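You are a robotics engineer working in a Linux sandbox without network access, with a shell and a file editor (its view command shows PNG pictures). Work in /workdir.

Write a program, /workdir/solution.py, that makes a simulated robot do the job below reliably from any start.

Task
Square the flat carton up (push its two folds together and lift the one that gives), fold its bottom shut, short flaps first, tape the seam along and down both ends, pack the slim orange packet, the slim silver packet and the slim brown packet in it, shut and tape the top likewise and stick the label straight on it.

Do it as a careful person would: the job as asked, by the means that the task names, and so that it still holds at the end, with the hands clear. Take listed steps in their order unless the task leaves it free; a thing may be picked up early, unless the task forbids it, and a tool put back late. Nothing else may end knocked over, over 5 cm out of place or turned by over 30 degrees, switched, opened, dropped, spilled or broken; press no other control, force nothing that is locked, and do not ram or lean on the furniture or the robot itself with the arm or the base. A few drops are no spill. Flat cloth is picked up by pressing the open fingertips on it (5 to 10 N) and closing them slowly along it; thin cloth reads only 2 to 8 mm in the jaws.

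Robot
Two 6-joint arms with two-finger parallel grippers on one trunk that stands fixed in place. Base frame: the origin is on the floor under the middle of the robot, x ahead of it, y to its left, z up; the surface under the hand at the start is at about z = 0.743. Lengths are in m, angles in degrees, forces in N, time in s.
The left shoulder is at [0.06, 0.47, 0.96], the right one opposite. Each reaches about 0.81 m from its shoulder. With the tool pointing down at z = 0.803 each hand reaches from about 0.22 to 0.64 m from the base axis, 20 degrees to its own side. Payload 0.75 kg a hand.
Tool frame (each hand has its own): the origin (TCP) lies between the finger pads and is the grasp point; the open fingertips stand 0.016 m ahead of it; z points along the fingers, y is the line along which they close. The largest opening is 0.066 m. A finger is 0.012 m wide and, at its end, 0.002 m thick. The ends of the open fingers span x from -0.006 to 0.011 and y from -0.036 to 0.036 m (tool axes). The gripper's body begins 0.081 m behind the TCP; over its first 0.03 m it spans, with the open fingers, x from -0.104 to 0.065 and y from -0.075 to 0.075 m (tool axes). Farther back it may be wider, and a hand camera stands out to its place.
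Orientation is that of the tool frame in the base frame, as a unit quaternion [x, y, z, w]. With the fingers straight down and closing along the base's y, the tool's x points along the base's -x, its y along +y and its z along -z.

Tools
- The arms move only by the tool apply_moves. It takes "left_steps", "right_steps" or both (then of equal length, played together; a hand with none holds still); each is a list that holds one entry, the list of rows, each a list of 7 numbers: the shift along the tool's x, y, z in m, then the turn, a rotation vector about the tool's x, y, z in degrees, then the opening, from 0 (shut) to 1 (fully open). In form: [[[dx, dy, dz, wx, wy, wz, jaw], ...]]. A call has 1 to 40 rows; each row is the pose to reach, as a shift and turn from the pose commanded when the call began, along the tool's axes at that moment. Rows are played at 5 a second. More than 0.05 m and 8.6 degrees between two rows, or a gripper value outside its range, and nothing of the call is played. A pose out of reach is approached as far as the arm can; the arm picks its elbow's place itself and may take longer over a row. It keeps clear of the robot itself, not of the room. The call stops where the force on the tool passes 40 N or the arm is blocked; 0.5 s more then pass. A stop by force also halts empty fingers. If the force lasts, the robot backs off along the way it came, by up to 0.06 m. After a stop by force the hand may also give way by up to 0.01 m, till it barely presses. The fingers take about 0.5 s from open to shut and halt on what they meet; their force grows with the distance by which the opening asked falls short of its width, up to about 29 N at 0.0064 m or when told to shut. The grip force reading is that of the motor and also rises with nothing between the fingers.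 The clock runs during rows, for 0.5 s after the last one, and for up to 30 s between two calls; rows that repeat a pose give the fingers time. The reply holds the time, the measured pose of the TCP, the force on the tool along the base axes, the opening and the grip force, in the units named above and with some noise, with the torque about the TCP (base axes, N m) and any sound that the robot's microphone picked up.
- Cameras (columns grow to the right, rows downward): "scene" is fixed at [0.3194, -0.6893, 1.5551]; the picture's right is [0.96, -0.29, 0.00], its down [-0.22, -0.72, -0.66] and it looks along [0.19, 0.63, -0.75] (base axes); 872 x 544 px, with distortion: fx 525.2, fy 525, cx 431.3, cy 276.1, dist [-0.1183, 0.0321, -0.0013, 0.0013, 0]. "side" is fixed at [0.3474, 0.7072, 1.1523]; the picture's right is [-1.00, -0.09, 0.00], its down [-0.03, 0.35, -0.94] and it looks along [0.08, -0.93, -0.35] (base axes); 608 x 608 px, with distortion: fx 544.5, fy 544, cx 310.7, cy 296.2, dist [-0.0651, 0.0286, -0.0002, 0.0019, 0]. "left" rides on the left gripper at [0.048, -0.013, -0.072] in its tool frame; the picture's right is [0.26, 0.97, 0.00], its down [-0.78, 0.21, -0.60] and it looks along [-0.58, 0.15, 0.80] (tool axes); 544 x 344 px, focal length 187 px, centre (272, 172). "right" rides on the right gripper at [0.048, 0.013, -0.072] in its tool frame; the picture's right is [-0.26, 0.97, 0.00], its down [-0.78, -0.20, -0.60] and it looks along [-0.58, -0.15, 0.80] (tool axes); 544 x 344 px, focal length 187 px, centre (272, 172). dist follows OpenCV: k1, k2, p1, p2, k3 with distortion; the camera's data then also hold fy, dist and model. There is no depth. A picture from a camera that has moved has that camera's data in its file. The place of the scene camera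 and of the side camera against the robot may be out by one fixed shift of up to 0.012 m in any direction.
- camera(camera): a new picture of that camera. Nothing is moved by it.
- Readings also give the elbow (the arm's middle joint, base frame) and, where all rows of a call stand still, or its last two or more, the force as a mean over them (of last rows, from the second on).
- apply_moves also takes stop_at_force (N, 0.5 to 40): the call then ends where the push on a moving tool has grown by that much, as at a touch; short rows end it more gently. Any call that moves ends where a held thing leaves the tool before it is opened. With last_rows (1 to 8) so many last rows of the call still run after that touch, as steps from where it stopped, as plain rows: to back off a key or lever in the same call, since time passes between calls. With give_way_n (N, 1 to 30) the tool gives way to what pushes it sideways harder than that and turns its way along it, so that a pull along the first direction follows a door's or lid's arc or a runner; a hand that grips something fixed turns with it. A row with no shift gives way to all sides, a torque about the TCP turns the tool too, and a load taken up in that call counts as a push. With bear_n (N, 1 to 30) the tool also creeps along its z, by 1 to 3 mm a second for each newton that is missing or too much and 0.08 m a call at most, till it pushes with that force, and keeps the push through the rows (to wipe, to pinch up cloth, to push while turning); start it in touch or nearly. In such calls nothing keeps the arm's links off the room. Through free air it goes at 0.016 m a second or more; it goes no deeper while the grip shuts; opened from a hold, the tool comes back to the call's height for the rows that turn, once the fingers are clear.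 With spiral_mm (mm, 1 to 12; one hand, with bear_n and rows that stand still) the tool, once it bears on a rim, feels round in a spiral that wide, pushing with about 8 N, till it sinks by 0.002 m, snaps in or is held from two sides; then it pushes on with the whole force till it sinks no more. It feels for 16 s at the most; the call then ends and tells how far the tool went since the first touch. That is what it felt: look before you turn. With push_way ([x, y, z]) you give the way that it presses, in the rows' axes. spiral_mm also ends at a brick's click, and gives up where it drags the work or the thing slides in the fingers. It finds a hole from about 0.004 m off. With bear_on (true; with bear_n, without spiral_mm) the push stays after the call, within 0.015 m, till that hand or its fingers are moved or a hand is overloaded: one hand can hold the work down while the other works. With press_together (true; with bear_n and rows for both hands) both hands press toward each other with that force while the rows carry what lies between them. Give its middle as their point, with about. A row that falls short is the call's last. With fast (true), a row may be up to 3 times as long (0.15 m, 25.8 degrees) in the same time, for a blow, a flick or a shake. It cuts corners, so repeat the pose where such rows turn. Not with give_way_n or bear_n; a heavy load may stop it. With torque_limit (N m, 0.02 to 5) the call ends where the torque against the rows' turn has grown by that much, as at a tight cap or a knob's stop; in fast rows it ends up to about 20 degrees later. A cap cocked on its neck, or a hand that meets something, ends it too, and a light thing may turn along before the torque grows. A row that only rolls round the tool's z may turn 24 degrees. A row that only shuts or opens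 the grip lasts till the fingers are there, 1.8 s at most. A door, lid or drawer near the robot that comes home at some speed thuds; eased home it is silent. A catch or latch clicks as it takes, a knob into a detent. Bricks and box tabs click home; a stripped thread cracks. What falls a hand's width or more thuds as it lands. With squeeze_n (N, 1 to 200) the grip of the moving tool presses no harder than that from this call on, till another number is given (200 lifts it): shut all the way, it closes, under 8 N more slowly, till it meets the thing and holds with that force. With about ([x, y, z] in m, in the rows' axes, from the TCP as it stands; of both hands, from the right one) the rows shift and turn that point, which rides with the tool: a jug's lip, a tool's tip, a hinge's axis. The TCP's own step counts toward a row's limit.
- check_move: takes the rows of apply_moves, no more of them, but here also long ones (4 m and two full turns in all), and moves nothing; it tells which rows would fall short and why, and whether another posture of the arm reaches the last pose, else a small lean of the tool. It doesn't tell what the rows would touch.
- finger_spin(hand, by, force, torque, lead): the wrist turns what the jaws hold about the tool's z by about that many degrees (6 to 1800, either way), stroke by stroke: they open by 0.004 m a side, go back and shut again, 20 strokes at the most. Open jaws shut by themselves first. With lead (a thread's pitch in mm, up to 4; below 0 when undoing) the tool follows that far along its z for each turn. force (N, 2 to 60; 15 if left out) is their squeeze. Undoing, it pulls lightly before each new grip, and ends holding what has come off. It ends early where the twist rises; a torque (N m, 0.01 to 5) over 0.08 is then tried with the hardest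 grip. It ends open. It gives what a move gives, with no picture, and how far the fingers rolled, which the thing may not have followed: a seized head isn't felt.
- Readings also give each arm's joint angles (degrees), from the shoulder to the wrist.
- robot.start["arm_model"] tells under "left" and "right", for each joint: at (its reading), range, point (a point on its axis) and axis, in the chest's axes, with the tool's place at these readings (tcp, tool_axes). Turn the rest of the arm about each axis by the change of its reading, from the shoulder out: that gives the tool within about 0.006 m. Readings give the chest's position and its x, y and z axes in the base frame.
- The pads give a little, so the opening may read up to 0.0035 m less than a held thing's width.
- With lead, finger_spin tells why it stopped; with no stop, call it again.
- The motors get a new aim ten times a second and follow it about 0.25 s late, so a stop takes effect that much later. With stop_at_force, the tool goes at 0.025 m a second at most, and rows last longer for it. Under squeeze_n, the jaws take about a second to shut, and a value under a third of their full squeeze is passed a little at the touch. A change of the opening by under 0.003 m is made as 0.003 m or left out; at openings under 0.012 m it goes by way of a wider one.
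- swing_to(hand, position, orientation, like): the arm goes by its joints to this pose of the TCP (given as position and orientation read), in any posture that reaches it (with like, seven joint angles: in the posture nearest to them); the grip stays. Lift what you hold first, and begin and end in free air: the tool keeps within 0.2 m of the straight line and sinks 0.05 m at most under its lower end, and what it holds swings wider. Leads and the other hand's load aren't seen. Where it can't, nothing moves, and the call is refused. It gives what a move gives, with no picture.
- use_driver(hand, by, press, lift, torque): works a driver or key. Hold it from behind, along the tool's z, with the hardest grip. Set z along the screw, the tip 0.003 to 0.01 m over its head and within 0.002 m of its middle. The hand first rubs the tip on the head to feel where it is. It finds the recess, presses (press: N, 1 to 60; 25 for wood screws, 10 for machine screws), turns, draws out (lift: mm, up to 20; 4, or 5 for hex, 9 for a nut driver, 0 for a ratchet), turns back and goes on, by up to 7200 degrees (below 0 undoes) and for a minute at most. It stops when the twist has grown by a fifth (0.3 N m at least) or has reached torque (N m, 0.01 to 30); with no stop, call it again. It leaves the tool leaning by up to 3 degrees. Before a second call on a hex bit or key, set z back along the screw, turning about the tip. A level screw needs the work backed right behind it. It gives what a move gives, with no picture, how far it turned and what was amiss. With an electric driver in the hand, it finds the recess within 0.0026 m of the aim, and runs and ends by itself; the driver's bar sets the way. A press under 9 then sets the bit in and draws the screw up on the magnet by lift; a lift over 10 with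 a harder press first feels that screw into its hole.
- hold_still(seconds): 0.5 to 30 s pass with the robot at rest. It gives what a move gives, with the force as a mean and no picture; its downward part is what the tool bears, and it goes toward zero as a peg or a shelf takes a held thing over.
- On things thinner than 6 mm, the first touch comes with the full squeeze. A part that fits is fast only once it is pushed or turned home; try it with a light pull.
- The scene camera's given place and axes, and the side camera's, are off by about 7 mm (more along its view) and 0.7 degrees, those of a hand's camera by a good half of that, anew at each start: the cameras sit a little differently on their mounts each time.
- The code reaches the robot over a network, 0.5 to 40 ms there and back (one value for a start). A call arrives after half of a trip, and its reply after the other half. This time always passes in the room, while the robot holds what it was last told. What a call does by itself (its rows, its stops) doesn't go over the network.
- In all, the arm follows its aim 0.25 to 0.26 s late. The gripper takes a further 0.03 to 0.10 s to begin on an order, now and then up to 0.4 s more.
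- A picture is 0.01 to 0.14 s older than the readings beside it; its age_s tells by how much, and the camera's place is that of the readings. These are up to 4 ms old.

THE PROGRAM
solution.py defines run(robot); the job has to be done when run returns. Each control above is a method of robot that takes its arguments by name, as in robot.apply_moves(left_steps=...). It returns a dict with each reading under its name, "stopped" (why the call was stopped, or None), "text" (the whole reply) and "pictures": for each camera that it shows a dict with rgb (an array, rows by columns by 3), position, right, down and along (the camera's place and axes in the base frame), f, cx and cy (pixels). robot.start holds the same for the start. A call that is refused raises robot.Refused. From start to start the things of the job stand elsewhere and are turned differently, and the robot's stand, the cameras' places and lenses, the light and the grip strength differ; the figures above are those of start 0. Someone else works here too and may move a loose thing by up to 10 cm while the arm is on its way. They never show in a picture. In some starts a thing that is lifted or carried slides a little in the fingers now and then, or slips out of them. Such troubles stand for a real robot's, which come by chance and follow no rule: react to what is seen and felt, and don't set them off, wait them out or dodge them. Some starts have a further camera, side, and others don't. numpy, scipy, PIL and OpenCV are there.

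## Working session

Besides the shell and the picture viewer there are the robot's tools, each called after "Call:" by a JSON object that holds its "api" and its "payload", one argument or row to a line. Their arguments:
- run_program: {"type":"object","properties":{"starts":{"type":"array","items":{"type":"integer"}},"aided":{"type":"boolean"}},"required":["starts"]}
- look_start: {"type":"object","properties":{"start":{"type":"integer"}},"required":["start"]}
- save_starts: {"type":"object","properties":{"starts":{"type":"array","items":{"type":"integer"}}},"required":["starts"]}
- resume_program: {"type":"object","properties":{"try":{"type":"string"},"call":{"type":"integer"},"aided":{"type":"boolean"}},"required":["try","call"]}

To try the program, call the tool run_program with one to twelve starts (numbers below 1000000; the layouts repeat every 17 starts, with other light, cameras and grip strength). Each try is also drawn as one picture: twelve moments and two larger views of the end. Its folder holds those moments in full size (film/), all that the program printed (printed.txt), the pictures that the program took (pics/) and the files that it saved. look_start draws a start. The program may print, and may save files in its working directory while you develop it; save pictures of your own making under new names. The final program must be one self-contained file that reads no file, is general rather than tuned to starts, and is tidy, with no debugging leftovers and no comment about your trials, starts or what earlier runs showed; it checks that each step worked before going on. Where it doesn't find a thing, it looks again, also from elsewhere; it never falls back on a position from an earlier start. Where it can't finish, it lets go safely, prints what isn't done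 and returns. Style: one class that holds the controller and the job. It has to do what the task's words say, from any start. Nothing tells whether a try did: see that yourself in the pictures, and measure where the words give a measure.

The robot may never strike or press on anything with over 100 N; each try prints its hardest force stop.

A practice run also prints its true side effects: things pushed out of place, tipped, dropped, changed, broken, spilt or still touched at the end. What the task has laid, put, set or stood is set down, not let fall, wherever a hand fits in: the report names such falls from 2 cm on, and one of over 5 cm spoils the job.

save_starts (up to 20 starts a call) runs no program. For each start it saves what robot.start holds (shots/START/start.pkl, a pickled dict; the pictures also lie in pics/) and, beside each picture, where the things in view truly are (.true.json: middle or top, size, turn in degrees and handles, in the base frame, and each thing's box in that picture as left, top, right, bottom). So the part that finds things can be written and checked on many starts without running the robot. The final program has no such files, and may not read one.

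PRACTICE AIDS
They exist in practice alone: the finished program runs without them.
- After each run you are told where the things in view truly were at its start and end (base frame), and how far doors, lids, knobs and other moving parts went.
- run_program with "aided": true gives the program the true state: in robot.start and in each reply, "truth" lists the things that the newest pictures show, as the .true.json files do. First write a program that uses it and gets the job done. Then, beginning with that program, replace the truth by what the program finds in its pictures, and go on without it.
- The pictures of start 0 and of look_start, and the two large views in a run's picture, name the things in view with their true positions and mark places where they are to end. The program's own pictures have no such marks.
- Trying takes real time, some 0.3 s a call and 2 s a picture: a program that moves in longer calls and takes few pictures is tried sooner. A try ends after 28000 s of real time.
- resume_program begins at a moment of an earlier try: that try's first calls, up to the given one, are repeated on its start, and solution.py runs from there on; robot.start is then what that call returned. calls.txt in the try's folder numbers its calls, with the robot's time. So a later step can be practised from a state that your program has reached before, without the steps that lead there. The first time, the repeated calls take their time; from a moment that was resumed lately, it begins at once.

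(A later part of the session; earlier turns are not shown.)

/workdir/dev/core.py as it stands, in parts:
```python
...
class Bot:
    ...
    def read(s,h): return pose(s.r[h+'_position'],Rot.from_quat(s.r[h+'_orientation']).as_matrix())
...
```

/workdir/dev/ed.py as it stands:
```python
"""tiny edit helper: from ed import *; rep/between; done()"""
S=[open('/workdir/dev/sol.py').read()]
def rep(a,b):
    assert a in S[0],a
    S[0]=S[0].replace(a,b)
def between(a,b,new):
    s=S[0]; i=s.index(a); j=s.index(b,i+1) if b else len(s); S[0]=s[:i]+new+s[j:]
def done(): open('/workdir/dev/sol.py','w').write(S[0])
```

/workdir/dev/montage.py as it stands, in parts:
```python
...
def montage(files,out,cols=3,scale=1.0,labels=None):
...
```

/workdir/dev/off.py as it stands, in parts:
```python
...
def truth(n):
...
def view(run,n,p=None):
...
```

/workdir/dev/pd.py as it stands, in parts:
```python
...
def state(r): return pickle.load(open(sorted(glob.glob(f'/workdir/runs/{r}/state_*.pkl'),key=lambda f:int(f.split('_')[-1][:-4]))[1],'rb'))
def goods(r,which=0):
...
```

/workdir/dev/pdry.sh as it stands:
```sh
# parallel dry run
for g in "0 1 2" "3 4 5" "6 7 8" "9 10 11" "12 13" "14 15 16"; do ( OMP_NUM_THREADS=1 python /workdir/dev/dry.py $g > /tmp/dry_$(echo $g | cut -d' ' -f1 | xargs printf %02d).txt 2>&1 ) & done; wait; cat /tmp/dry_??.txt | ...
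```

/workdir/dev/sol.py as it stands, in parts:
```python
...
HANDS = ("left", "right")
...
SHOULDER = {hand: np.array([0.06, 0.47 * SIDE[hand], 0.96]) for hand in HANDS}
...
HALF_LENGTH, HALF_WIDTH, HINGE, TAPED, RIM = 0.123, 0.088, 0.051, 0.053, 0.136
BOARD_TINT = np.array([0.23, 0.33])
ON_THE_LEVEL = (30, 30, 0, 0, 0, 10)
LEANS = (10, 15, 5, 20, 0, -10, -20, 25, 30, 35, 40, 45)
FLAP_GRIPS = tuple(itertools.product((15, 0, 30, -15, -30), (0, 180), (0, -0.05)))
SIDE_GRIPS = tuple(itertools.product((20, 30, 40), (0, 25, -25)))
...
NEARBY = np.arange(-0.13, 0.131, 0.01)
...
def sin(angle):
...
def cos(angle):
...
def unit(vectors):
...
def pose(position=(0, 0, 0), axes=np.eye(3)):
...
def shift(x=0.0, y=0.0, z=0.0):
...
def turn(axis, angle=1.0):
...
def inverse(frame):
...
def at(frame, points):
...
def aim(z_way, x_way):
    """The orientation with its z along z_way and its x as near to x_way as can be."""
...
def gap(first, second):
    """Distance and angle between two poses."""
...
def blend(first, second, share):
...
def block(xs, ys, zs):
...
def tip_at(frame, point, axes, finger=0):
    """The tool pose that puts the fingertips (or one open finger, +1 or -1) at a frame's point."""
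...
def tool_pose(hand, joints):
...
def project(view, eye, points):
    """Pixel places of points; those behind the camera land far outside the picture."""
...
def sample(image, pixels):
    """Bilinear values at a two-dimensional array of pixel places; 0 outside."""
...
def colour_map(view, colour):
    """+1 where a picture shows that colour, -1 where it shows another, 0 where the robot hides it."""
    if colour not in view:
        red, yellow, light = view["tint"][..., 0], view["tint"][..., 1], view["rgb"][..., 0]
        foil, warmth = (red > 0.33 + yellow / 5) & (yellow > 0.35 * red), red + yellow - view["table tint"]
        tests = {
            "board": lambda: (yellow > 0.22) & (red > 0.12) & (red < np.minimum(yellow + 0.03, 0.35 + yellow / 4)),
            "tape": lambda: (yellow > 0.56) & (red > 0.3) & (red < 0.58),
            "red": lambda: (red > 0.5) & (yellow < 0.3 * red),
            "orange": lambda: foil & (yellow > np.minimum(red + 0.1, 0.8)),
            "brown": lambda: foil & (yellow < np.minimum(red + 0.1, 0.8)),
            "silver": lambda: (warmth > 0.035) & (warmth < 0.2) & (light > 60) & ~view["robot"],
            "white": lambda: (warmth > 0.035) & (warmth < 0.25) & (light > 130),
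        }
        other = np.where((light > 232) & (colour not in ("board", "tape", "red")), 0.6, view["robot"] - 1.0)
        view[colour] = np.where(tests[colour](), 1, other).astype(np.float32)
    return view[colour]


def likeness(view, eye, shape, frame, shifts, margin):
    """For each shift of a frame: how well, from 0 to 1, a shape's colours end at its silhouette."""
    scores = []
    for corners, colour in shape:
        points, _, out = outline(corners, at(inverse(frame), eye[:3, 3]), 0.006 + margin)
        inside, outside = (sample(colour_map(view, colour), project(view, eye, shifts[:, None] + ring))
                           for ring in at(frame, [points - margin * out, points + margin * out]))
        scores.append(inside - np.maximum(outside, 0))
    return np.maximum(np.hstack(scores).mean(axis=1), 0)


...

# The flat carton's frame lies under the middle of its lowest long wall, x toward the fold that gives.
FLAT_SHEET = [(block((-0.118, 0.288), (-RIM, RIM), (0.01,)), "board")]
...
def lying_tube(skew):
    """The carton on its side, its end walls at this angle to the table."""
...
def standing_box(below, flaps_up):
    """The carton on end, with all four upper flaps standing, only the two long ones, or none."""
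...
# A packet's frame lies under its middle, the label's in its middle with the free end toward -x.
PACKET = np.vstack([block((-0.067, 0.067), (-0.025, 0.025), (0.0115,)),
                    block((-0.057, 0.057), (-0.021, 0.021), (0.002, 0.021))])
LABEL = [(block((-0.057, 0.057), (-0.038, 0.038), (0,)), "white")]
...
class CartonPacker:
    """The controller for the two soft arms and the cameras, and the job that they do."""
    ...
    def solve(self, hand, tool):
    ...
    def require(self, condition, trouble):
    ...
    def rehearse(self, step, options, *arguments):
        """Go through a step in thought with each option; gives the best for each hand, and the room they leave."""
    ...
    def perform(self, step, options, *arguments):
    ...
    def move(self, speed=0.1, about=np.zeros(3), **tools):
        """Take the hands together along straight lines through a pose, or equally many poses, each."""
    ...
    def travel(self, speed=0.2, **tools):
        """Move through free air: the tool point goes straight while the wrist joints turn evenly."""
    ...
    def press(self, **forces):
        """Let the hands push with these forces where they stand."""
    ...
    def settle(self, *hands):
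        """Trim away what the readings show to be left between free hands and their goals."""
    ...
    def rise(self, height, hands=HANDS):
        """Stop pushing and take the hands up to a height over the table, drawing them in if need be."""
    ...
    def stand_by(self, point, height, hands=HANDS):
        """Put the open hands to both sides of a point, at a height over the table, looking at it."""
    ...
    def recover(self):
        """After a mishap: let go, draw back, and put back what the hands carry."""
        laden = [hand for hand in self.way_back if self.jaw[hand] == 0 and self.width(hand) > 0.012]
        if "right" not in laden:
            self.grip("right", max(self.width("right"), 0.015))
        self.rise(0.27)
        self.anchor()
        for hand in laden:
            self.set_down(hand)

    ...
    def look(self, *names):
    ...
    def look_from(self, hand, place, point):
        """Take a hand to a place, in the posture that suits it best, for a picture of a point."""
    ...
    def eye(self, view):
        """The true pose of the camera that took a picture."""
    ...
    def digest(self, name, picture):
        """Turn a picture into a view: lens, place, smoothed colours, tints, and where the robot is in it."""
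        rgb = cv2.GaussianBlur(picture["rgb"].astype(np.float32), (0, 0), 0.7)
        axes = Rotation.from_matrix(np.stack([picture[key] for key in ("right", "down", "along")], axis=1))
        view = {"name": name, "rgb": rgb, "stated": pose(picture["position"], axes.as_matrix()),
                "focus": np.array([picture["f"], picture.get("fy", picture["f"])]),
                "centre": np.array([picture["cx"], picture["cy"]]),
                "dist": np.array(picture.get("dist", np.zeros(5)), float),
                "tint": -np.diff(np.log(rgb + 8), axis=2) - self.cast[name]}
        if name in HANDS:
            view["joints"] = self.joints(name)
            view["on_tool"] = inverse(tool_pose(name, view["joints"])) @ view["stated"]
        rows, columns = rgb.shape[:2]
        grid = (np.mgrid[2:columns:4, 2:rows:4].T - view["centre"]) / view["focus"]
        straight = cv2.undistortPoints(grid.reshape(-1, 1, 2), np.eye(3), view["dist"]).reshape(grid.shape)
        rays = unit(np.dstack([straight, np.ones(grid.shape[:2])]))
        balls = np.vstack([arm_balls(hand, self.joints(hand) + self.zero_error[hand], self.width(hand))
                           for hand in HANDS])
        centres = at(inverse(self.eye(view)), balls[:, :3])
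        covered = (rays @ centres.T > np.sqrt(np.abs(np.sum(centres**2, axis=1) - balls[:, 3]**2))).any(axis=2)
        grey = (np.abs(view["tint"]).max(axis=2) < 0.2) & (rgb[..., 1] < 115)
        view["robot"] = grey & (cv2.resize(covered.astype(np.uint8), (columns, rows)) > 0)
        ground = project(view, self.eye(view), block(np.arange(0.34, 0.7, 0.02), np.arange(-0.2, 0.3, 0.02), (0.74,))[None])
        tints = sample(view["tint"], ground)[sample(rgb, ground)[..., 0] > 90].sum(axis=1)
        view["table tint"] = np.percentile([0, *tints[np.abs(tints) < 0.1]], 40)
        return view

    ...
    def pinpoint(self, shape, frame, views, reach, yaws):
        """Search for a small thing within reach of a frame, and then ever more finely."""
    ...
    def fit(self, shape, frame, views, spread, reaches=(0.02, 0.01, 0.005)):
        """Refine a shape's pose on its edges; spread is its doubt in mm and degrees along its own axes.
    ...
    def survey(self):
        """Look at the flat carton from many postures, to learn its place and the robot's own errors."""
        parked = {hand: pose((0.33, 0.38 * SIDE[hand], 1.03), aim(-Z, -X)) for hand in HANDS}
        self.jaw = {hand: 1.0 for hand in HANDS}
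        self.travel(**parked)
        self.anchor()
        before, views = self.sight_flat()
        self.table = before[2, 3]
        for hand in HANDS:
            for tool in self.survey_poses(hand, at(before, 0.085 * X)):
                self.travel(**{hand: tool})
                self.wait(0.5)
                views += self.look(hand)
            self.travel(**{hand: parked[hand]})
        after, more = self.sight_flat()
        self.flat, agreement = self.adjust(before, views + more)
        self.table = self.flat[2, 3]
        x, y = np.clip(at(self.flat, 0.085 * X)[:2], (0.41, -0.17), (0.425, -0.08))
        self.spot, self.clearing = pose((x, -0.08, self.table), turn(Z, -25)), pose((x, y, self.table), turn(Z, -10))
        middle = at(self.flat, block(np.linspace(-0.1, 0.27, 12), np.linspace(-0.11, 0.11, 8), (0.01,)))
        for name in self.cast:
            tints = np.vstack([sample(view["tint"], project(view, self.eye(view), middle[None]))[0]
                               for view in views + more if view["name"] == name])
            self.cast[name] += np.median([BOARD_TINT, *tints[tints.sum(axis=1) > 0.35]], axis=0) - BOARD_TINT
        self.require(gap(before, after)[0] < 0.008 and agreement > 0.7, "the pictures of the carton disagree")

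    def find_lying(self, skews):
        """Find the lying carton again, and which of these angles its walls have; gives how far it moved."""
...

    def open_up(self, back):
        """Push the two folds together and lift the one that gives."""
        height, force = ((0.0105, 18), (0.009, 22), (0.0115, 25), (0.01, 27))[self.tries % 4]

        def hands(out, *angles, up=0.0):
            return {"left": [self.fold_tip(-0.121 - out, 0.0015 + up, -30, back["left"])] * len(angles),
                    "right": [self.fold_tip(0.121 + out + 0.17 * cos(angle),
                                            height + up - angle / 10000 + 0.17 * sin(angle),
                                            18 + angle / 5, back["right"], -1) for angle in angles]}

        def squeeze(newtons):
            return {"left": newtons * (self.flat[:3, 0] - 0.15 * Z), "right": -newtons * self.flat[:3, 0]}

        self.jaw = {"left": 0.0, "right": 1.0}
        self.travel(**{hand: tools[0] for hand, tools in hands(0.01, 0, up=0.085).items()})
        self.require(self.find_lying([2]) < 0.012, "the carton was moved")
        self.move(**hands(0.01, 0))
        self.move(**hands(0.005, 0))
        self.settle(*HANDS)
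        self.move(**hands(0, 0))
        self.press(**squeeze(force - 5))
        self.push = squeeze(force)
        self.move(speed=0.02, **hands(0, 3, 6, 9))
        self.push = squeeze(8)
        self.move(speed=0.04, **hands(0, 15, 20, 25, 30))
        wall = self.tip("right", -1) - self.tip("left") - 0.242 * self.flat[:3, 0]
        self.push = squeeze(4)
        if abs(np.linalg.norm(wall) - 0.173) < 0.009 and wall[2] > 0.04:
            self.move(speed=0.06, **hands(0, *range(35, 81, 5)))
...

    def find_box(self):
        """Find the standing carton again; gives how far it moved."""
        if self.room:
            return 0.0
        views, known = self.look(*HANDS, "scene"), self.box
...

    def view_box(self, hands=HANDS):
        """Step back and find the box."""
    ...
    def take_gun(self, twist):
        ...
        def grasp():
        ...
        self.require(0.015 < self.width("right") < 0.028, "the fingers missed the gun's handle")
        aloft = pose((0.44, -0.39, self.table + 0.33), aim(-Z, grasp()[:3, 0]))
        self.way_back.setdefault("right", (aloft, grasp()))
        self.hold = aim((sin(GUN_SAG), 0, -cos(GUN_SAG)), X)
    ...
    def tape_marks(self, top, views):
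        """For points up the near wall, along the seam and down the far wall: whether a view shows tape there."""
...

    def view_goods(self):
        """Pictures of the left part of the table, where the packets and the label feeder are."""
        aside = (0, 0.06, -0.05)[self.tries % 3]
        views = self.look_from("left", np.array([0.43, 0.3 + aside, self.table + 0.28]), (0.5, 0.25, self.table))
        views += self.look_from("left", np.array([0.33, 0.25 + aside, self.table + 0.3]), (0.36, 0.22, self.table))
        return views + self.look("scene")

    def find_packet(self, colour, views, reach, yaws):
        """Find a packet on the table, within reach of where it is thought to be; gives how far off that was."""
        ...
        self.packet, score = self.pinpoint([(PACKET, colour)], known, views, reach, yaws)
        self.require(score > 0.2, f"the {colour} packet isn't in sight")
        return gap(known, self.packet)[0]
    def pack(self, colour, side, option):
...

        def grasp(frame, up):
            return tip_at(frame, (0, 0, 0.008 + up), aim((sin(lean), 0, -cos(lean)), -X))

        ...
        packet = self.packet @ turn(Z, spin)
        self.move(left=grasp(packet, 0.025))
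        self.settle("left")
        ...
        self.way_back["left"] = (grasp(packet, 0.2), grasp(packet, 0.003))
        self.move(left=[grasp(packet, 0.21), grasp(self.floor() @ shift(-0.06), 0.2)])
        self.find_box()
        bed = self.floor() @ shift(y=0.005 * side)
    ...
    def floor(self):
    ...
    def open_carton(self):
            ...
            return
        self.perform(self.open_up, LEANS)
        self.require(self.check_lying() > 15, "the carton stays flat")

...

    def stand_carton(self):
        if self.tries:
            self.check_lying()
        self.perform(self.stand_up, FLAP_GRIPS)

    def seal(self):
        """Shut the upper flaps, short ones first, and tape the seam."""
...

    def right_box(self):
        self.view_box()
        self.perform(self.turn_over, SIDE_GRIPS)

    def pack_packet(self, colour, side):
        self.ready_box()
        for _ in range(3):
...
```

```bash
cd /workdir/dev; cat > pd6.py <<'E'
from pd import *
ims=[]
for r,k in (('054_start1',0),('054_start4',0),('054_start2',1)):
    st=state(r); p,V=goods(r); v=V[k]; w=v['tint'].sum(2)-v['table tint']
    ims+=[v['rgb'][:,:,::-1].astype(np.uint8), cv2.applyColorMap(np.clip((w+.05)/.2*255,0,255).astype(np.uint8),cv2.COLORMAP_JET)]
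montage(ims[::2]+ims[1::2],'/workdir/v/m.png',3,0.8)
E
python pd6.py
```

```text
(no output)
```

View /workdir/v/m.png

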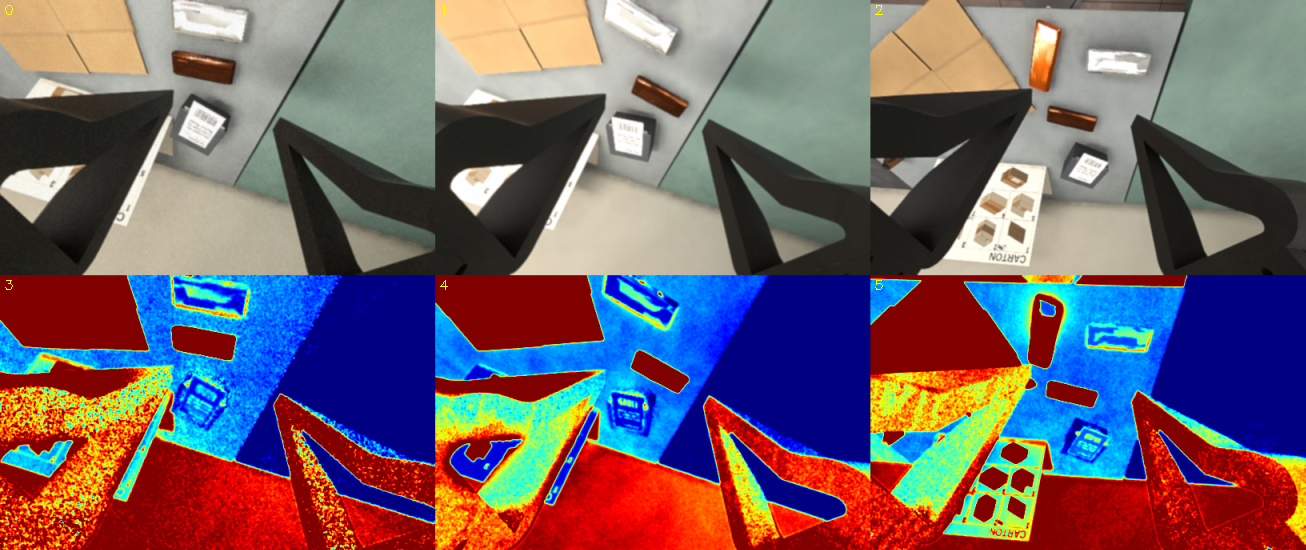

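```bash
cd /workdir/dev; python - <<'E'
from ed import *
between('''        ground = project(view, self.eye(view), block(''','''        return view

    def search''','''        ground = project(view, self.eye(view), TABLE_TOP[None])
        tints, lights = sample(view["tint"], ground).sum(axis=2), sample(rgb, ground)[..., 0]
        bare = (np.abs(tints) < 0.06) & (lights > 90)
        view["table tint"], view["table light"] = np.median([0, *tints[bare]]), np.median([150, *lights[bare]])
''')
rep('''        other = np.where((light > 232) & (colour not in ("board", "tape", "red")), 0.6, view["robot"] - 1.0)
        view[colour] = np.where(tests[colour](), 1, other).astype(np.float32)
''','''        glare = (light > min(232, 1.22 * view["table light"])) & ((warmth < 0.2) | (light > 232))
        view[colour] = np.select([tests[colour](), glare, view["robot"]], np.float32([1, GLARE.get(colour, -1), 0]),
                                 np.float32(-1))
''')
rep("BOARD_TINT = np.array([0.23, 0.33])\n",'''BOARD_TINT = np.array([0.23, 0.33])
GLARE = {"orange": 0.4, "brown": 0.2, "silver": 0.8, "white": 1}
''')
rep("# The flat carton's frame lies","TABLE_TOP = block(np.arange(0.34, 0.7, 0.02), np.arange(-0.2, 0.3, 0.02), (0.74,))\n\n# The flat carton's frame lies")
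rep("mean(axis=1), 0)\n","mean(axis=1), -0.4)\n"); rep("how well, from 0 to 1, a shape","how well, up to 1, a shape")
done()
E
export OMP_NUM_THREADS=1; python pd3.py 0 > /tmp/a & python pd3.py 1; wait; cat /tmp/a;python pd5.py 051_start7 054_start2 054_start6 
```

```text
start10 | 0.01 -0.01 | L 1.00 (-3 4 1) | o 0.47 (-2 6 -1) | s 0.53 (3 -4 0) | b 0.84 (-0 -5 -1) | 5
start7 | 0.01 -0.01 | L 0.77 (-5 2 0) | o 0.12 (-1 5 0) | s 0.40 (2 2 3) | b 0.66 (-1 -4 1) | 5
start13 | -0.00 -0.01 | L 0.84 (-1 2 -1) | o 0.09 (1 -6 -2) | s 0.40 (1 4 0) | b 0.64 (0 2 -1) | 5
start2 | -0.00 -0.01 | L 0.77 (-1 -1 -1) | o 0.36 (1 -2 -2) | s 0.34 (5 -0 1) | b 0.64 (-0 0 -0) | 4
start6 | 0.01 -0.00 | L 0.75 (-6 4 1) | o 0.06 (1 -1 1) | s 0.37 (3 -2 2) | b 0.51 (1 -4 1) | 4
start0 | 0.02 0.01 | L 0.69 (-3 0 0) | o 0.08 (3 -6 -1) | s 0.68 (1 0 0) | b 0.59 (3 1 -0) | 5
start3 | -0.00 -0.02 | L 0.84 (-2 2 1) | o 0.12 (6 -4 -0) | s 0.59 (2 -0 1) | b 0.68 (3 1 1) | 5
start1 | 0.02 0.02 | L 0.96 (1 1 1) | o 0.00 (-171 -125 -11) | s 0.52 (6 4 1) | b 0.55 (1 1 -0) | 5
start16 | 0.03 0.01 | L 0.69 (-0 0 0) | o 0.18 (1 -3 1) | s 0.74 (-6 1 0) | b 0.56 (-2 -3 -1) | 5
start4 | 0.03 0.03 | L 0.64 (4 -1 0) | o 0.15 (-0 2 -1) | s 0.35 (-1 7 1) | b 0.48 (-0 -7 1) | 4
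start7 | o3 0.08 (23 6 2) | o1 0.64 (4 6 2) | s3 0.42 (-2 4 -2) | s1 0.60 (7 5 0) | b3 0.66 (-1 -4 1) | b1 0.67 (3 -4 1)
start2 | o3 0.31 (0 -1 -2) | o1 0.61 (-1 1 1) | s3 0.36 (3 -2 -2) | s1 0.50 (6 -0 0) | b3 0.46 (-0 0 0) | b1 0.66 (6 -0 -1)
start6 | o3 0.22 (2 -1 1) | o1 0.64 (-3 -5 4) | s3 0.34 (2 -3 1) | s1 0.49 (-7 -3 2) | s3 0.35 (6 -2 2) | s1 0.51 (-5 -3 0)
```

```bash
cd /workdir/dev; python - <<'E'
from ed import *
between("    def pinpoint(self","    def fit(self",'''    def pinpoint(self, shape, frame, views, reach, yaws):
        """Search for a small thing within reach of a frame and fit it to its edges."""
        shifts = np.arange(-reach, reach, 0.006)
        frame, score = self.search(shape, frame, views, shifts, shifts, yaws, 0.006)
        return self.fit(shape, frame, views, ON_THE_LEVEL, (0.01, 0.005, 0.003))[0], score

''')
done()
E
export OMP_NUM_THREADS=1; python pd3.py 0 > /tmp/a & python pd3.py 1; wait; cat /tmp/a;python pd5.py 051_start7 054_start2 054_start6 
```

```text
start10 | 0.01 -0.01 | L 0.99 (-4 4 1) | o 0.53 (-2 3 3) | s 0.69 (1 -5 1) | b 0.80 (1 -5 1) | 4
start7 | 0.01 -0.01 | L 0.76 (-5 2 0) | o 0.07 (2 4 0) | s 0.41 (2 3 3) | b 0.60 (-2 -4 1) | 4
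start13 | -0.00 -0.01 | L 0.83 (-1 2 0) | o 0.13 (3 1 1) | s 0.44 (3 1 1) | b 0.67 (-0 0 -0) | 4
start2 | -0.00 -0.01 | L 0.77 (-2 -0 -0) | o 0.36 (4 2 -1) | s 0.28 (2 1 -1) | b 0.67 (2 1 -0) | 4
start6 | 0.01 -0.00 | L 0.75 (-6 4 1) | o 0.10 (3 -3 1) | s 0.35 (2 -1 2) | b 0.51 (-1 -5 1) | 4
start0 | 0.02 0.01 | L 0.67 (-2 0 0) | o 0.14 (5 -2 -0) | s 0.72 (5 -0 0) | b 0.64 (5 -3 -0) | 4
start3 | -0.00 -0.02 | L 0.84 (-5 1 1) | o 0.18 (9 3 -1) | s 0.59 (5 1 0) | b 0.73 (1 -2 1) | 4
start1 | 0.02 0.02 | L 0.95 (1 1 0) | o 0.04 (5 5 -3) | s 0.54 (3 5 -1) | b 0.53 (0 1 -0) | 4
start16 | 0.03 0.01 | L 0.70 (-0 -0 0) | o 0.22 (4 2 1) | s 0.69 (4 2 -0) | b 0.68 (-0 -0 -0) | 4
start4 | 0.03 0.03 | L 0.75 (6 -1 -0) | o 0.21 (-1 5 -1) | s 0.42 (-0 5 -2) | b 0.69 (1 -4 0) | 4
start7 | o3 0.10 (18 2 1) | o1 0.65 (9 5 1) | s3 0.45 (-1 3 -2) | s1 0.63 (9 5 1) | b3 0.69 (-4 -3 -0) | b1 0.70 (7 -3 -1)
start2 | o3 0.24 (2 3 -1) | o1 0.63 (9 1 0) | s3 0.45 (1 -1 -5) | s1 0.58 (10 -1 1) | b3 0.45 (1 2 -0) | b1 0.63 (9 -1 -1)
start6 | o3 0.35 (7 -4 1) | o1 0.62 (-6 -4 1) | s3 0.33 (4 -2 1) | s1 0.51 (-7 -4 1) | s3 0.34 (7 -2 1) | s1 0.52 (-8 -4 1)
```

```bash
cd /workdir/dev; for r in 051_10 054_6 054_1 054_13; do echo $r; grep -E "^[0-9]+ open_up" ../runs/${r/_/_start}/log.txt | grep -E "press|:7(69|73|71|75) move" | head -6 | cut -c1-135 | sed 's/open_up//'; done; grep -h "hold" ../runs/054_start{2,6,16}/out.txt | awk '{printf "%s:%s/%s ",$2,$3,$5} NR%4==0{print ""}'
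```

```text
051_10
85 :769 move | l e 1,1,-1 F -1,2,1 w0 | r e 1,0,2 F -1,-0,-1 w66 | c 0.413,0.000,0.746 y-82 t0 w2 b0,-0,0,0 t0,-0,0,0
86 :770 press | l e 3,-1,-0 F -4,12,3 w0 | r e 3,-0,3 F 1,-13,-1 w66 | c 0.413,-0.001,0.746 y-82 t0 w2 b0,-0,0,0 t0,-0,0,0
111 :769 move | l e 1,0,-0 F -1,2,2 w0 | r e 1,0,1 F -4,-1,1 w66 | c 0.411,-0.021,0.746 y-79 t0 w2 b0,-0,0,0 t0,-0,0,0
112 :770 press | l e 2,-2,-0 F -5,18,2 w0 | r e 2,-1,0 F 0,-18,2 w66 | c 0.411,-0.023,0.746 y-79 t0 w2 b0,-0,0,0 t0,-0,0,0
054_6
82 :771 move | l e 1,1,1 F -3,3,1 w0 | r e -1,-0,-1 F -0,0,1 w66 | c 0.418,-0.152,0.735 y-90 t0 w2 b0,-0,0,0 t0,-0,0,0
86 :773 move | l e -1,0,0 F -2,4,1 w0 | r e 1,-1,2 F -1,-1,-1 w66 | c 0.417,-0.153,0.735 y-90 t0 w2 b0,-0,0,0 t0,-0,0,0
87 :774 press | l e -1,-1,1 F -2,15,2 w0 | r e 4,-1,3 F -0,-11,-1 w66 | c 0.417,-0.154,0.735 y-90 t0 w2 b0,-0,0,0 t0,-0,0,0
110 :771 move | l e 1,2,1 F -2,3,2 w0 | r e 0,-1,1 F 0,1,0 w66 | c 0.408,-0.174,0.735 y-85 t0 w2 b0,-0,0,0 t0,-0,-0,0
114 :773 move | l e -0,1,-0 F -2,4,3 w0 | r e -0,-0,-0 F 1,1,1 w66 | c 0.408,-0.174,0.735 y-85 t0 w2 b0,-0,0,0 t0,-0,-0,0
115 :774 press | l e -0,-1,0 F -3,19,1 w0 | r e -0,-1,-2 F 1,-17,0 w66 | c 0.408,-0.175,0.735 y-85 t0 w2 b0,-0,0,0 t0,-0,-0,0
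054_1
85 :771 move | l e 1,0,1 F -3,2,1 w0 | r e -1,1,1 F -2,-0,1 w66 | c 0.483,-0.062,0.735 y-71 t0 w2 b0,-0,0,0 t0,-0,0,0
87 :773 move | l e 1,1,3 F -2,2,1 w0 | r e 1,-2,-1 F 1,-0,-0 w66 | c 0.483,-0.062,0.735 y-71 t0 w2 b0,-0,0,0 t0,-0,0,0
88 :774 press | l e 1,-1,3 F -6,13,3 w0 | r e -0,0,-2 F 4,-11,1 w66 | c 0.482,-0.063,0.735 y-71 t0 w2 b0,-0,0,0 t0,-0,0,0
054_13
83 :771 move | l e 0,2,-0 F -3,3,1 w0 | r e 2,-1,3 F 1,-0,1 w66 | c 0.467,-0.079,0.739 y-74 t0 w2 b0,-0,0,0 t0,-0,0,0
87 :773 move | l e 0,1,-1 F -2,2,2 w0 | r e 3,-0,1 F 2,0,0 w66 | c 0.467,-0.079,0.739 y-74 t0 w2 b0,-0,0,0 t0,-0,0,0
88 :774 press | l e -0,-2,0 F -6,14,2 w0 | r e 2,1,0 F 4,-12,2 w66 | c 0.467,-0.080,0.739 y-74 t0 w2 b0,-0,0,0 t0,-0,0,0
187:-6,-0,-3/47 192:-7,-2,-5/48 201:-9,-1,-2/48 213:-8,0,-5/49 
456:-6,-1,2/41 461:-7,-1,-0/43 470:-10,-1,-1/47 482:-9,-0,-2/47 
215:-6,-0,2/42 220:-7,-2,3/41 229:-9,-1,4/43 241:-9,-0,5/42 
191:-4,0,1/36 196:-9,0,2/38 205:-11,1,2/39 217:-9,1,3/39 
```

```bash
cd /workdir/dev; python - <<'E'
from ed import *
rep("block((-0.067, 0.067), (-0.025, 0.025), (0.0115,))","block((-0.063, 0.063), (-0.025, 0.025), (0.0115,))")
rep("block((-0.057, 0.057), (-0.021, 0.021)","block((-0.054, 0.054), (-0.021, 0.021)")
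rep("((0.0105, 18), (0.009, 22), (0.0115, 25), (0.01, 27))","((0.0095, 20), (0.0085, 23), (0.011, 25), (0.0095, 27))")
rep('''        self.move(**hands(0.005, 0))
        self.settle(*HANDS)
        self.move(**hands(0, 0))
''','''        self.move(**hands(0.001, 0))
        self.settle(*HANDS)
''')
between("    def view_goods(self):","    def find_packet",'''    def view_goods(self):
        """Pictures of the left part of the table, where the packets and the label feeder are."""
        aside, views = (0, 0.07, -0.05)[self.tries % 3], []
        for x, y, ahead in ((0.3, 0.22, 0), (0.37, 0.3, 0.04), (0.44, 0.24, 0.08)):
            views += self.look_from("left", np.array([x, y + aside, self.table + 0.3]), (x + ahead, y - 0.03, self.table))
        return views + self.look("scene")

''')
rep('''self.require(score > 0.2, f"the {colour} packet isn't in sight")''','''self.require(score * len(views) > 0.35, f"the {colour} packet isn't in sight")''')
between("        def grasp(frame, up):\n            return tip_at(frame, (0, 0, 0.008","        self.move(left=grasp(packet, 0.025))",'''        def grasp(frame, up, lean=lean):
            return tip_at(frame, (0, 0, 0.008 + up), aim((sin(lean), 0, -cos(lean)), -X))

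        self.jaw["left"] = 1.0
        self.obstacles["box"] = (self.box, np.array([HALF_LENGTH, HALF_WIDTH, RIM]) + 0.015)
        self.travel(left=grasp(self.packet @ turn(Z, spin), 0.2))
        self.move(left=grasp(self.packet @ turn(Z, spin) @ shift(-0.04), 0.1, 8))
        self.require(self.room or self.find_packet(colour, self.look("left"), 0.1, range(-16, 17, 8)) < 0.025,
                     f"the {colour} packet was moved")
        packet = self.packet @ turn(Z, spin)
''')
rep('''        self.move(left=[grasp(packet, 0.21), grasp(self.floor() @ shift(-0.06), 0.2)])
''','''        self.move(left=grasp(packet, 0.21))
        del self.obstacles["box"]
        self.travel(speed=0.12, left=grasp(self.floor() @ shift(-0.06), 0.2))
''')
rep('''        laden = [hand''','''        self.obstacles.pop("box", None)
        laden = [hand''')
between("    def find_box(self):","    def view_box",'''    def search_box(self, frame, flaps_up, views, reach, yaw):
        shape, shifts = standing_box(frame[2, 3] - self.table, flaps_up), np.arange(-reach, reach, 0.01)
        frame, score = self.search(shape, frame, views, shifts, shifts, range(-yaw, yaw + 1, 6))
        return self.fit(shape, frame, views, ON_THE_LEVEL)[0], score

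    def find_box(self):
        """Find the standing carton again; gives how far it moved."""
        if self.room:
            return 0.0
        known, doubt = self.box, (0.25, 78) if self.tries else (0.13, 30)
        frame, score = self.search_box(known, self.flaps_up, self.look(*HANDS, "scene"), *doubt)
        self.require(score > 0.2, "the box isn't in sight")
        self.box = frame
        return gap(known, frame)[0]

    def stands(self):
        """Step back and see whether the carton stands on end or lies."""
        self.rise(0.33)
        self.stand_by(self.spot[:3, 3] + 0.1 * Z, 0.33)
        views = self.look(*HANDS, "scene")
        self.box, standing = self.search_box(self.spot @ shift(z=RIM), 4, views, 0.2, 84)
        self.flat, lying = self.search(lying_tube(self.skew), self.flat, views, NEARBY, NEARBY, range(-60, 61, 6))
        return standing > lying

    def bottom_up(self):
        """Step back and see whether the box shows its taped bottom or its open top."""
        self.view_box()
        top = pose((*self.box[:2, 3], self.table + RIM + HINGE), self.box)
        taped = self.tape_marks(top, self.look(*HANDS, "scene")).mean() > 0.5
        self.box[2, 3], self.flaps_up = (self.table + RIM, 0) if taped else (self.table + TAPED, 4)
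        return taped

''')
between("    def stand_carton(self):","    def seal",'''    def stand_carton(self):
        if not (self.tries and self.stands()):
            self.perform(self.stand_up, FLAP_GRIPS)
            self.require(self.stands(), "the carton doesn't stand")

''')
between("    def right_box(self):","    def pack_packet",'''    def right_box(self):
        if self.bottom_up():
            self.perform(self.turn_over, SIDE_GRIPS)
            self.require(not self.bottom_up(), "the box is still upside down")

''')
done()
E
python - <<'E'
s=open('/workdir/dev/devrun.py').read()
s=s.replace("    def check_lying(s):",'''    def stands(s):
        if s.fake: s.rise(.33); s.stand_by(s.spot[:3,3]+.1*Z,.33); return True
        s.scores=[]; r=CartonPacker.stands(s); print('  stands',r,f0(s.scores,2)); return r
    def bottom_up(s):
        if s.fake: s.view_box(); return not s.flaps_up
        return CartonPacker.bottom_up(s)
    def pack(s,*a):
        CartonPacker.pack(s,*a)
        if not(s.fake or s.room):
            s.look('left'); B=inverse(s.true_box()); print('  inbox',s.n,*[f"{c[0]} {f0(at(B,np.add(s.T[f'slim {c} packet']['centre'],s.offset))*1000)}" for c in('orange','silver','brown')][:1+('orange','silver','brown').index(a[0])])
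    def check_lying(s):''')
s=s.replace("s.best=max(getattr(s,'best',-1),r[1]); return r","s.best=max(getattr(s,'best',-1),r[1]); s.scores=getattr(s,'scores',[])[-3:]+[r[1]]; return r").replace("    cheat=True","    cheat=False")
open('/workdir/dev/devrun.py','w').write(s)
E
sh pdry.sh | grep -v -E "finger-handle" | sed -E 's/\| pack brown 0 [^|]*room -[0-9.]+ 1.0 ?/|rake/' | cut -c1-250
```

```text
0 | ok | 12; 1 | ok | 13; 2 | ok | 12; 
Traceback (most recent call last):
  File "/workdir/dev/dry.py", line 60, in <module>
    try: g['run'](f); res='ok'
         ~~~~~~~~^^^
  File "/workdir/dev/exp.py", line 7, in run
    d.travel(speed=.1,right=blend(a,b,k/6)); d.look('right'); G=d.held_gun(); d.hold=inverse(G)@d.tool('right')
                                                                ~~~~~~~~~~^^
  File "/workdir/dev/devrun.py", line 81, in held_gun
    g=shift(-.058,-.018,.023); return pose(s.offset)@gun_truth(s.T['red tape gun'],s.tool('right')@inverse(s.hold))@g
                                                     ~~~~~~~~~^^^^^^^^^^^^^^^^^^^^^^^^^^^^^^^^^^^^^^^^^^^^^^^^^^^^^
  File "/workdir/dev/core2.py", line 100, in gun_truth
    c=np.array(t['centre']); h=np.array(t['handles'][0])
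                                        ~^^^^^^^^^^^
KeyError: 'handles'
3 | ok | 13; 4 | ok | 13; Traceback (most recent call last):
  File "/workdir/dev/dry.py", line 60, in <module>
    try: g['run'](f); res='ok'
         ~~~~~~~~^^^
  File "/workdir/dev/exp.py", line 7, in run
    d.travel(speed=.1,right=blend(a,b,k/6)); d.look('right'); G=d.held_gun(); d.hold=inverse(G)@d.tool('right')
                                                                ~~~~~~~~~~^^
  File "/workdir/dev/devrun.py", line 81, in held_gun
    g=shift(-.058,-.018,.023); return pose(s.offset)@gun_truth(s.T['red tape gun'],s.tool('right')@inverse(s.hold))@g
                                                     ~~~~~~~~~^^^^^^^^^^^^^^^^^^^^^^^^^^^^^^^^^^^^^^^^^^^^^^^^^^^^^
  File "/workdir/dev/core2.py", line 100, in gun_truth
    c=np.array(t['centre']); h=np.array(t['handles'][0])
                                        ~^^^^^^^^^^^
KeyError: 'handles'
6 | ok | 12; 7 | ok | 13; Traceback (most recent call last):
  File "/workdir/dev/dry.py", line 60, in <module>
    try: g['run'](f); res='ok'
         ~~~~~~~~^^^
  File "/workdir/dev/exp.py", line 7, in run
    d.travel(speed=.1,right=blend(a,b,k/6)); d.look('right'); G=d.held_gun(); d.hold=inverse(G)@d.tool('right')
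                                                                ~~~~~~~~~~^^
  File "/workdir/dev/devrun.py", line 81, in held_gun
    g=shift(-.058,-.018,.023); return pose(s.offset)@gun_truth(s.T['red tape gun'],s.tool('right')@inverse(s.hold))@g
                                                     ~~~~~~~~~^^^^^^^^^^^^^^^^^^^^^^^^^^^^^^^^^^^^^^^^^^^^^^^^^^^^^
  File "/workdir/dev/core2.py", line 100, in gun_truth
    c=np.array(t['centre']); h=np.array(t['handles'][0])
                                        ~^^^^^^^^^^^
KeyError: 'handles'
12 | ok | 13; 13 | ok | 12; 
Traceback (most recent call last):
  File "/workdir/dev/dry.py", line 60, in <module>
    try: g['run'](f); res='ok'
         ~~~~~~~~^^^
  File "/workdir/dev/exp.py", line 7, in run
    d.travel(speed=.1,right=blend(a,b,k/6)); d.look('right'); G=d.held_gun(); d.hold=inverse(G)@d.tool('right')
                                                                ~~~~~~~~~~^^
  File "/workdir/dev/devrun.py", line 81, in held_gun
    g=shift(-.058,-.018,.023); return pose(s.offset)@gun_truth(s.T['red tape gun'],s.tool('right')@inverse(s.hold))@g
                                                     ~~~~~~~~~^^^^^^^^^^^^^^^^^^^^^^^^^^^^^^^^^^^^^^^^^^^^^^^^^^^^^
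  File "/workdir/dev/core2.py", line 100, in gun_truth
    c=np.array(t['centre']); h=np.array(t['handles'][0])
                                        ~^^^^^^^^^^^
KeyError: 'handles'
```

```bash
cd /workdir/dev; cat > full.py <<'E'
from devrun import *
def run(robot): Dev(robot).go()
E
cp full.py exp.py; sed -i "s#/workdir/dev/exp.py#/workdir/dev/full.py#g" dry.py; cat > pdry.sh <<'E'
for g in "0 1 2 3 4 5 6 7" "8 9 10 11 12 13 14 15 16"; do ( OMP_NUM_THREADS=1 python /workdir/dev/dry.py $g > /tmp/dry2_$(echo $g | cut -d' ' -f1).txt 2>&1 ) & done; wait; cat /tmp/dry2_?.txt | grep -v -E '^$|finger-handle' | sed -E 's/\| pack brown 0 [^|]*room -[0-9.]+ 1.0 ?/|rake/' | cut -c1-250 | head -40
E
grep -n jump dry.py; sh pdry.sh; python - <<'E'
from off import *
for n in range(17):
    T=truth(n); print(n,*['%s %.2f,%.2f %d'%(k[-6:],*T[k]['centre'][:2],T[k]['yaw']) for k in('flat carton','red tape gun','label') if k in T],sep=' | ')
E
```

```text
30:                if np.abs(q-s.q[h]).max()>22: s.warn.add(f'{where} {h} jump')
0 | the work is out of reach['achieve:1332', 'pack_packet:1298', 'perform:426'] | 448 | pack orange 1 [(0, 28), (0, 20)] l@1149 obst room -1.7 1.0 | pack orange 1 [(0, 28), (0, 20)] l@1147 obst room 0.1 1.0 | rake [15, 25] l@1175 obst room -0.6 1.0
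1 | ok | 833 | take_gun [-4, 0] r@1052 q6 room 1.0 -0.0 |rake| take_gun [-4, 0] r@1052 q6 room 1.0 -0.0 | label_box:1308/stick_label:1227 left jump
2 | ok | 815 | stick_label [25, 20] l@1230 q4 room 0.3 1.0 | label_box:1308/stick_label:1227 left jump
3 | ok | 794 |rake
4 | ok | 794 |rake
5 | ok | 820; 6 | ok | 821 | turn_over [(40, 0), (20, 0)] l@896 obst room 0.4 1.0 |rake
7 | ok | 830 |rake
open_carton r finger-gun 1255 - 4:2 6:0
open_up r finger-gun 775 - 4:2 6:2
right_box l dummy-label 1288 - 6:3
open_carton l finger-packet 1255 - 7:1
open_up l finger-packet 775 - 7:1
square_carton l finger-packet 1261 - 7:1
8 | ok | 846 | take_gun [-4, -8] r@1052 q6 room 1.0 0.4 | pack brown 0 [(0, 28), (0, 20)] l@1149 obst room 0.1 1.0 | take_gun [-4, -8] r@1052 q6 room 1.0 0.4 | label_box:1308/stick_label:1227 left jump
9 | ok | 833 | take_gun [-4, -8] r@1052 q6 room 1.0 0.4 |rake| take_gun [-4, -8] r@1052 q6 room 1.0 0.4
10 | ok | 780 |rake
11 | ok | 840 |rake| label_box:1308/stick_label:1227 left jump
12 | ok | 825 | take_gun [-4, 12] r@1052 q6 room 1.0 0.4 |rake| take_gun [-4, 12] r@1052 q6 room 1.0 0.4
13 | ok | 806 | stick_label [20, 20] l@1237 obst room 0.4 1.0
14 | the work is out of reach['achieve:1332', 'square_carton:1261', 'perform:426'] | 141 | open_up [5, 45] r@772 q2 room 0.8 0.4 | square_up [5, 10] r@805 far room 0.6 -99.0
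15 | ok | 797 | take_gun [-4, 12] r@1052 q6 room 1.0 0.4 | take_gun [-4, 12] r@1052 q6 room 1.0 0.4 | label_box:1308/stick_label:1227 left jump
16 | ok | 819 | stick_label [20, 20] l@1237 obst room 0.3 1.0
open_carton r finger-gun 1255 - 13:-11
open_up r finger-gun 775 - 13:-8
right_box l dummy-label 1288 - 13:3
label_box l rail-plate 1308 - 16:4
0 | carton 0.49,-0.13 -95 | label 0.66,0.11 -95
1 | carton 0.48,-0.06 -71 | label 0.61,0.26 -101
2 | carton 0.38,-0.07 -68 | label 0.63,0.23 -118
3 | carton 0.50,-0.10 -105 | label 0.64,0.15 -94
4 | carton 0.45,-0.02 -66 | label 0.66,0.26 -78
5 | carton 0.46,-0.12 -85 | label 0.61,0.12 -95
6 | carton 0.42,-0.15 -90 | label 0.56,0.13 -93
7 | carton 0.42,0.00 -101 | label 0.56,0.21 -107
8 | carton 0.49,-0.07 -92 | label 0.69,0.17 -122
9 | carton 0.42,-0.06 -77 | label 0.55,0.21 -83
10 | carton 0.41,0.00 -82 | label 0.59,0.28 -69
11 | carton 0.35,-0.11 -88 | label 0.59,0.18 -106
12 | carton 0.34,0.00 -61 | label 0.54,0.27 -93
13 | carton 0.47,-0.08 -74 | label 0.63,0.18 -56
14 | carton 0.47,0.23 -53 | label 0.44,0.47 -48
15 | carton 0.44,-0.03 -89 | label 0.63,0.20 -108
16 | carton 0.49,-0.12 -95 | label 0.66,0.12 -95
```

```bash
cd /workdir/dev; python - <<'E'
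from ed import *
rep('''        aloft = pose((0.44, -0.39, self.table + 0.33), aim(-Z, grasp()[:3, 0]))
''','''        upright = self.solve("right", pose((0.44, -0.39, self.table + 0.33), aim(-Z, -X)))
        aloft = tool_pose("right", np.r_[upright[:5], np.clip(self.target["right"][5], -160, 160)])
''')
rep('''        self.spot, self.clearing = pose((x, -0.08, self.table), turn(Z, -25)), pose((x, y, self.table), turn(Z, -10))
''','''        self.spot = pose((x, min(y + 0.1, -0.08), self.table), turn(Z, -25))
        self.clearing = pose((x, max(y, -0.17), self.table), turn(Z, -10))
''')
rep("(0.41, -0.17), (0.425, -0.08))","(0.41, -0.215), (0.425, -0.08))")
rep("    def open_up(self, back):",'''    def draw_near(self, lean):
        """Press both hands' fingertips on the flat carton and slide it to the middle of the table."""
        middle = pose((0.42, 0, self.table), turn(Z, -75))

        def hands(shares, z):
            tools = {hand: [] for hand in HANDS}
            for share, (hand, x) in itertools.product(shares, (("left", -0.03), ("right", 0.18))):
                point = at(blend(self.flat, middle, share), (x, -0.08, z))
                ahead = unit((point - SHOULDER[hand]) * (1, 1, 0))
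                tools[hand].append(tip_at(np.eye(4), point, aim(sin(lean[hand]) * ahead - cos(lean[hand]) * Z, -ahead)))
            return tools

        self.jaw = {hand: 0.0 for hand in HANDS}
        self.travel(**{hand: tools[0] for hand, tools in hands([0], 0.09).items()})
        self.require(self.find_lying([2]) < 0.03, "the carton was moved")
        self.move(**hands([0], 0.008))
        self.press(left=-6 * Z, right=-6 * Z)
        self.move(speed=0.06, **hands(np.linspace(0, 1, 12), 0.008))
        self.press(left=0 * Z, right=0 * Z)

    def open_up(self, back):''')
rep('''        self.perform(self.open_up, LEANS)
''','''        if min(self.rehearse(step, LEANS)[1] for step in (self.open_up, self.square_up)) < 0.3:
            self.perform(self.draw_near, (10, 20, 30, 40))
            self.check_lying()
        self.perform(self.open_up, LEANS)
''')
done()
E
sed -i 's/max()>22: s.warn/max()>40: s.warn/' dry.py; sh pdry.sh
```

```text
0 | the work is out of reach['achieve:1357', 'pack_packet:1323', 'perform:426'] | 440 | pack orange 1 [(0, 20), (0, 20)] l@1177 far room -99.0 1.0 | pack orange 1 [(0, 20), (0, 20)] l@1177 far room -99.0 1.0 | rake [15, 25] l@1197 obst room -0.6 1.0
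1 | ok | 814 |rake
2 | ok | 815 | stick_label [25, 20] l@1252 q4 room 0.3 1.0
3 | ok | 825 |rake
4 | ok | 830 |rake
5 | the work is out of reach['achieve:1357', 'pack_packet:1323', 'perform:426'] | 444 | pack orange 1 [(0, 20), (0, 20)] l@1177 far room -99.0 1.0 | rake [15, 25] l@1197 obst room -0.2 1.0 | pack orange 1 [(0, 20), (0, 20)] l@1177 far room -99.0 1.0 
6 | the work is out of reach['achieve:1357', 'pack_packet:1323', 'perform:426'] | 411 | turn_over [(40, 0), (20, 0)] l@917 obst room 0.3 1.0 | pack orange 1 [(0, 20), (0, 20)] l@1177 far room -99.0 1.0 | rake [15, 25] l@1197 obst room -1.2 1.0
7 | ok | 829 |rake
open_carton r finger-gun 1280 - 4:2 6:0
open_up r finger-gun 796 - 4:2 6:2
pack_packet l dummy-plate 1323 - 5:-3
open_carton l finger-packet 1280 - 7:1
open_up l finger-packet 796 - 7:1
square_carton l finger-packet 1286 - 7:1
8 | ok | 829 | pack brown 0 [(0, 28), (0, 20)] l@1171 obst room 0.1 1.0
9 | ok | 815 |rake
10 | ok | 779 |rake
11 | ok | 815 |rake
12 | ok | 824 |rake
13 | ok | 806 | stick_label [20, 20] l@1259 obst room 0.4 1.0
14 | the work is out of reach['achieve:1357', 'open_carton:1278', 'perform:426'] | 110 | open_up [5, 45] r@793 q2 room 0.8 0.4 | square_up [5, 10] r@826 far room 0.6 -99.0 | draw_near [10, 30] r@774 jump room 1.0 -12.6
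15 | ok | 798; 16 | the work is out of reach['achieve:1357', 'pack_packet:1323', 'perform:426'] | 447 | pack orange 1 [(0, 20), (0, 20)] l@1177 far room -99.0 1.0 | pack orange 1 [(0, 20), (0, 20)] l@1177 far room -99.0 1.0 | rake [15, 25] l@1197 obs
open_carton r finger-gun 1280 - 13:-11
open_up r finger-gun 796 - 13:-8
right_box l dummy-label 1313 - 13:3
```

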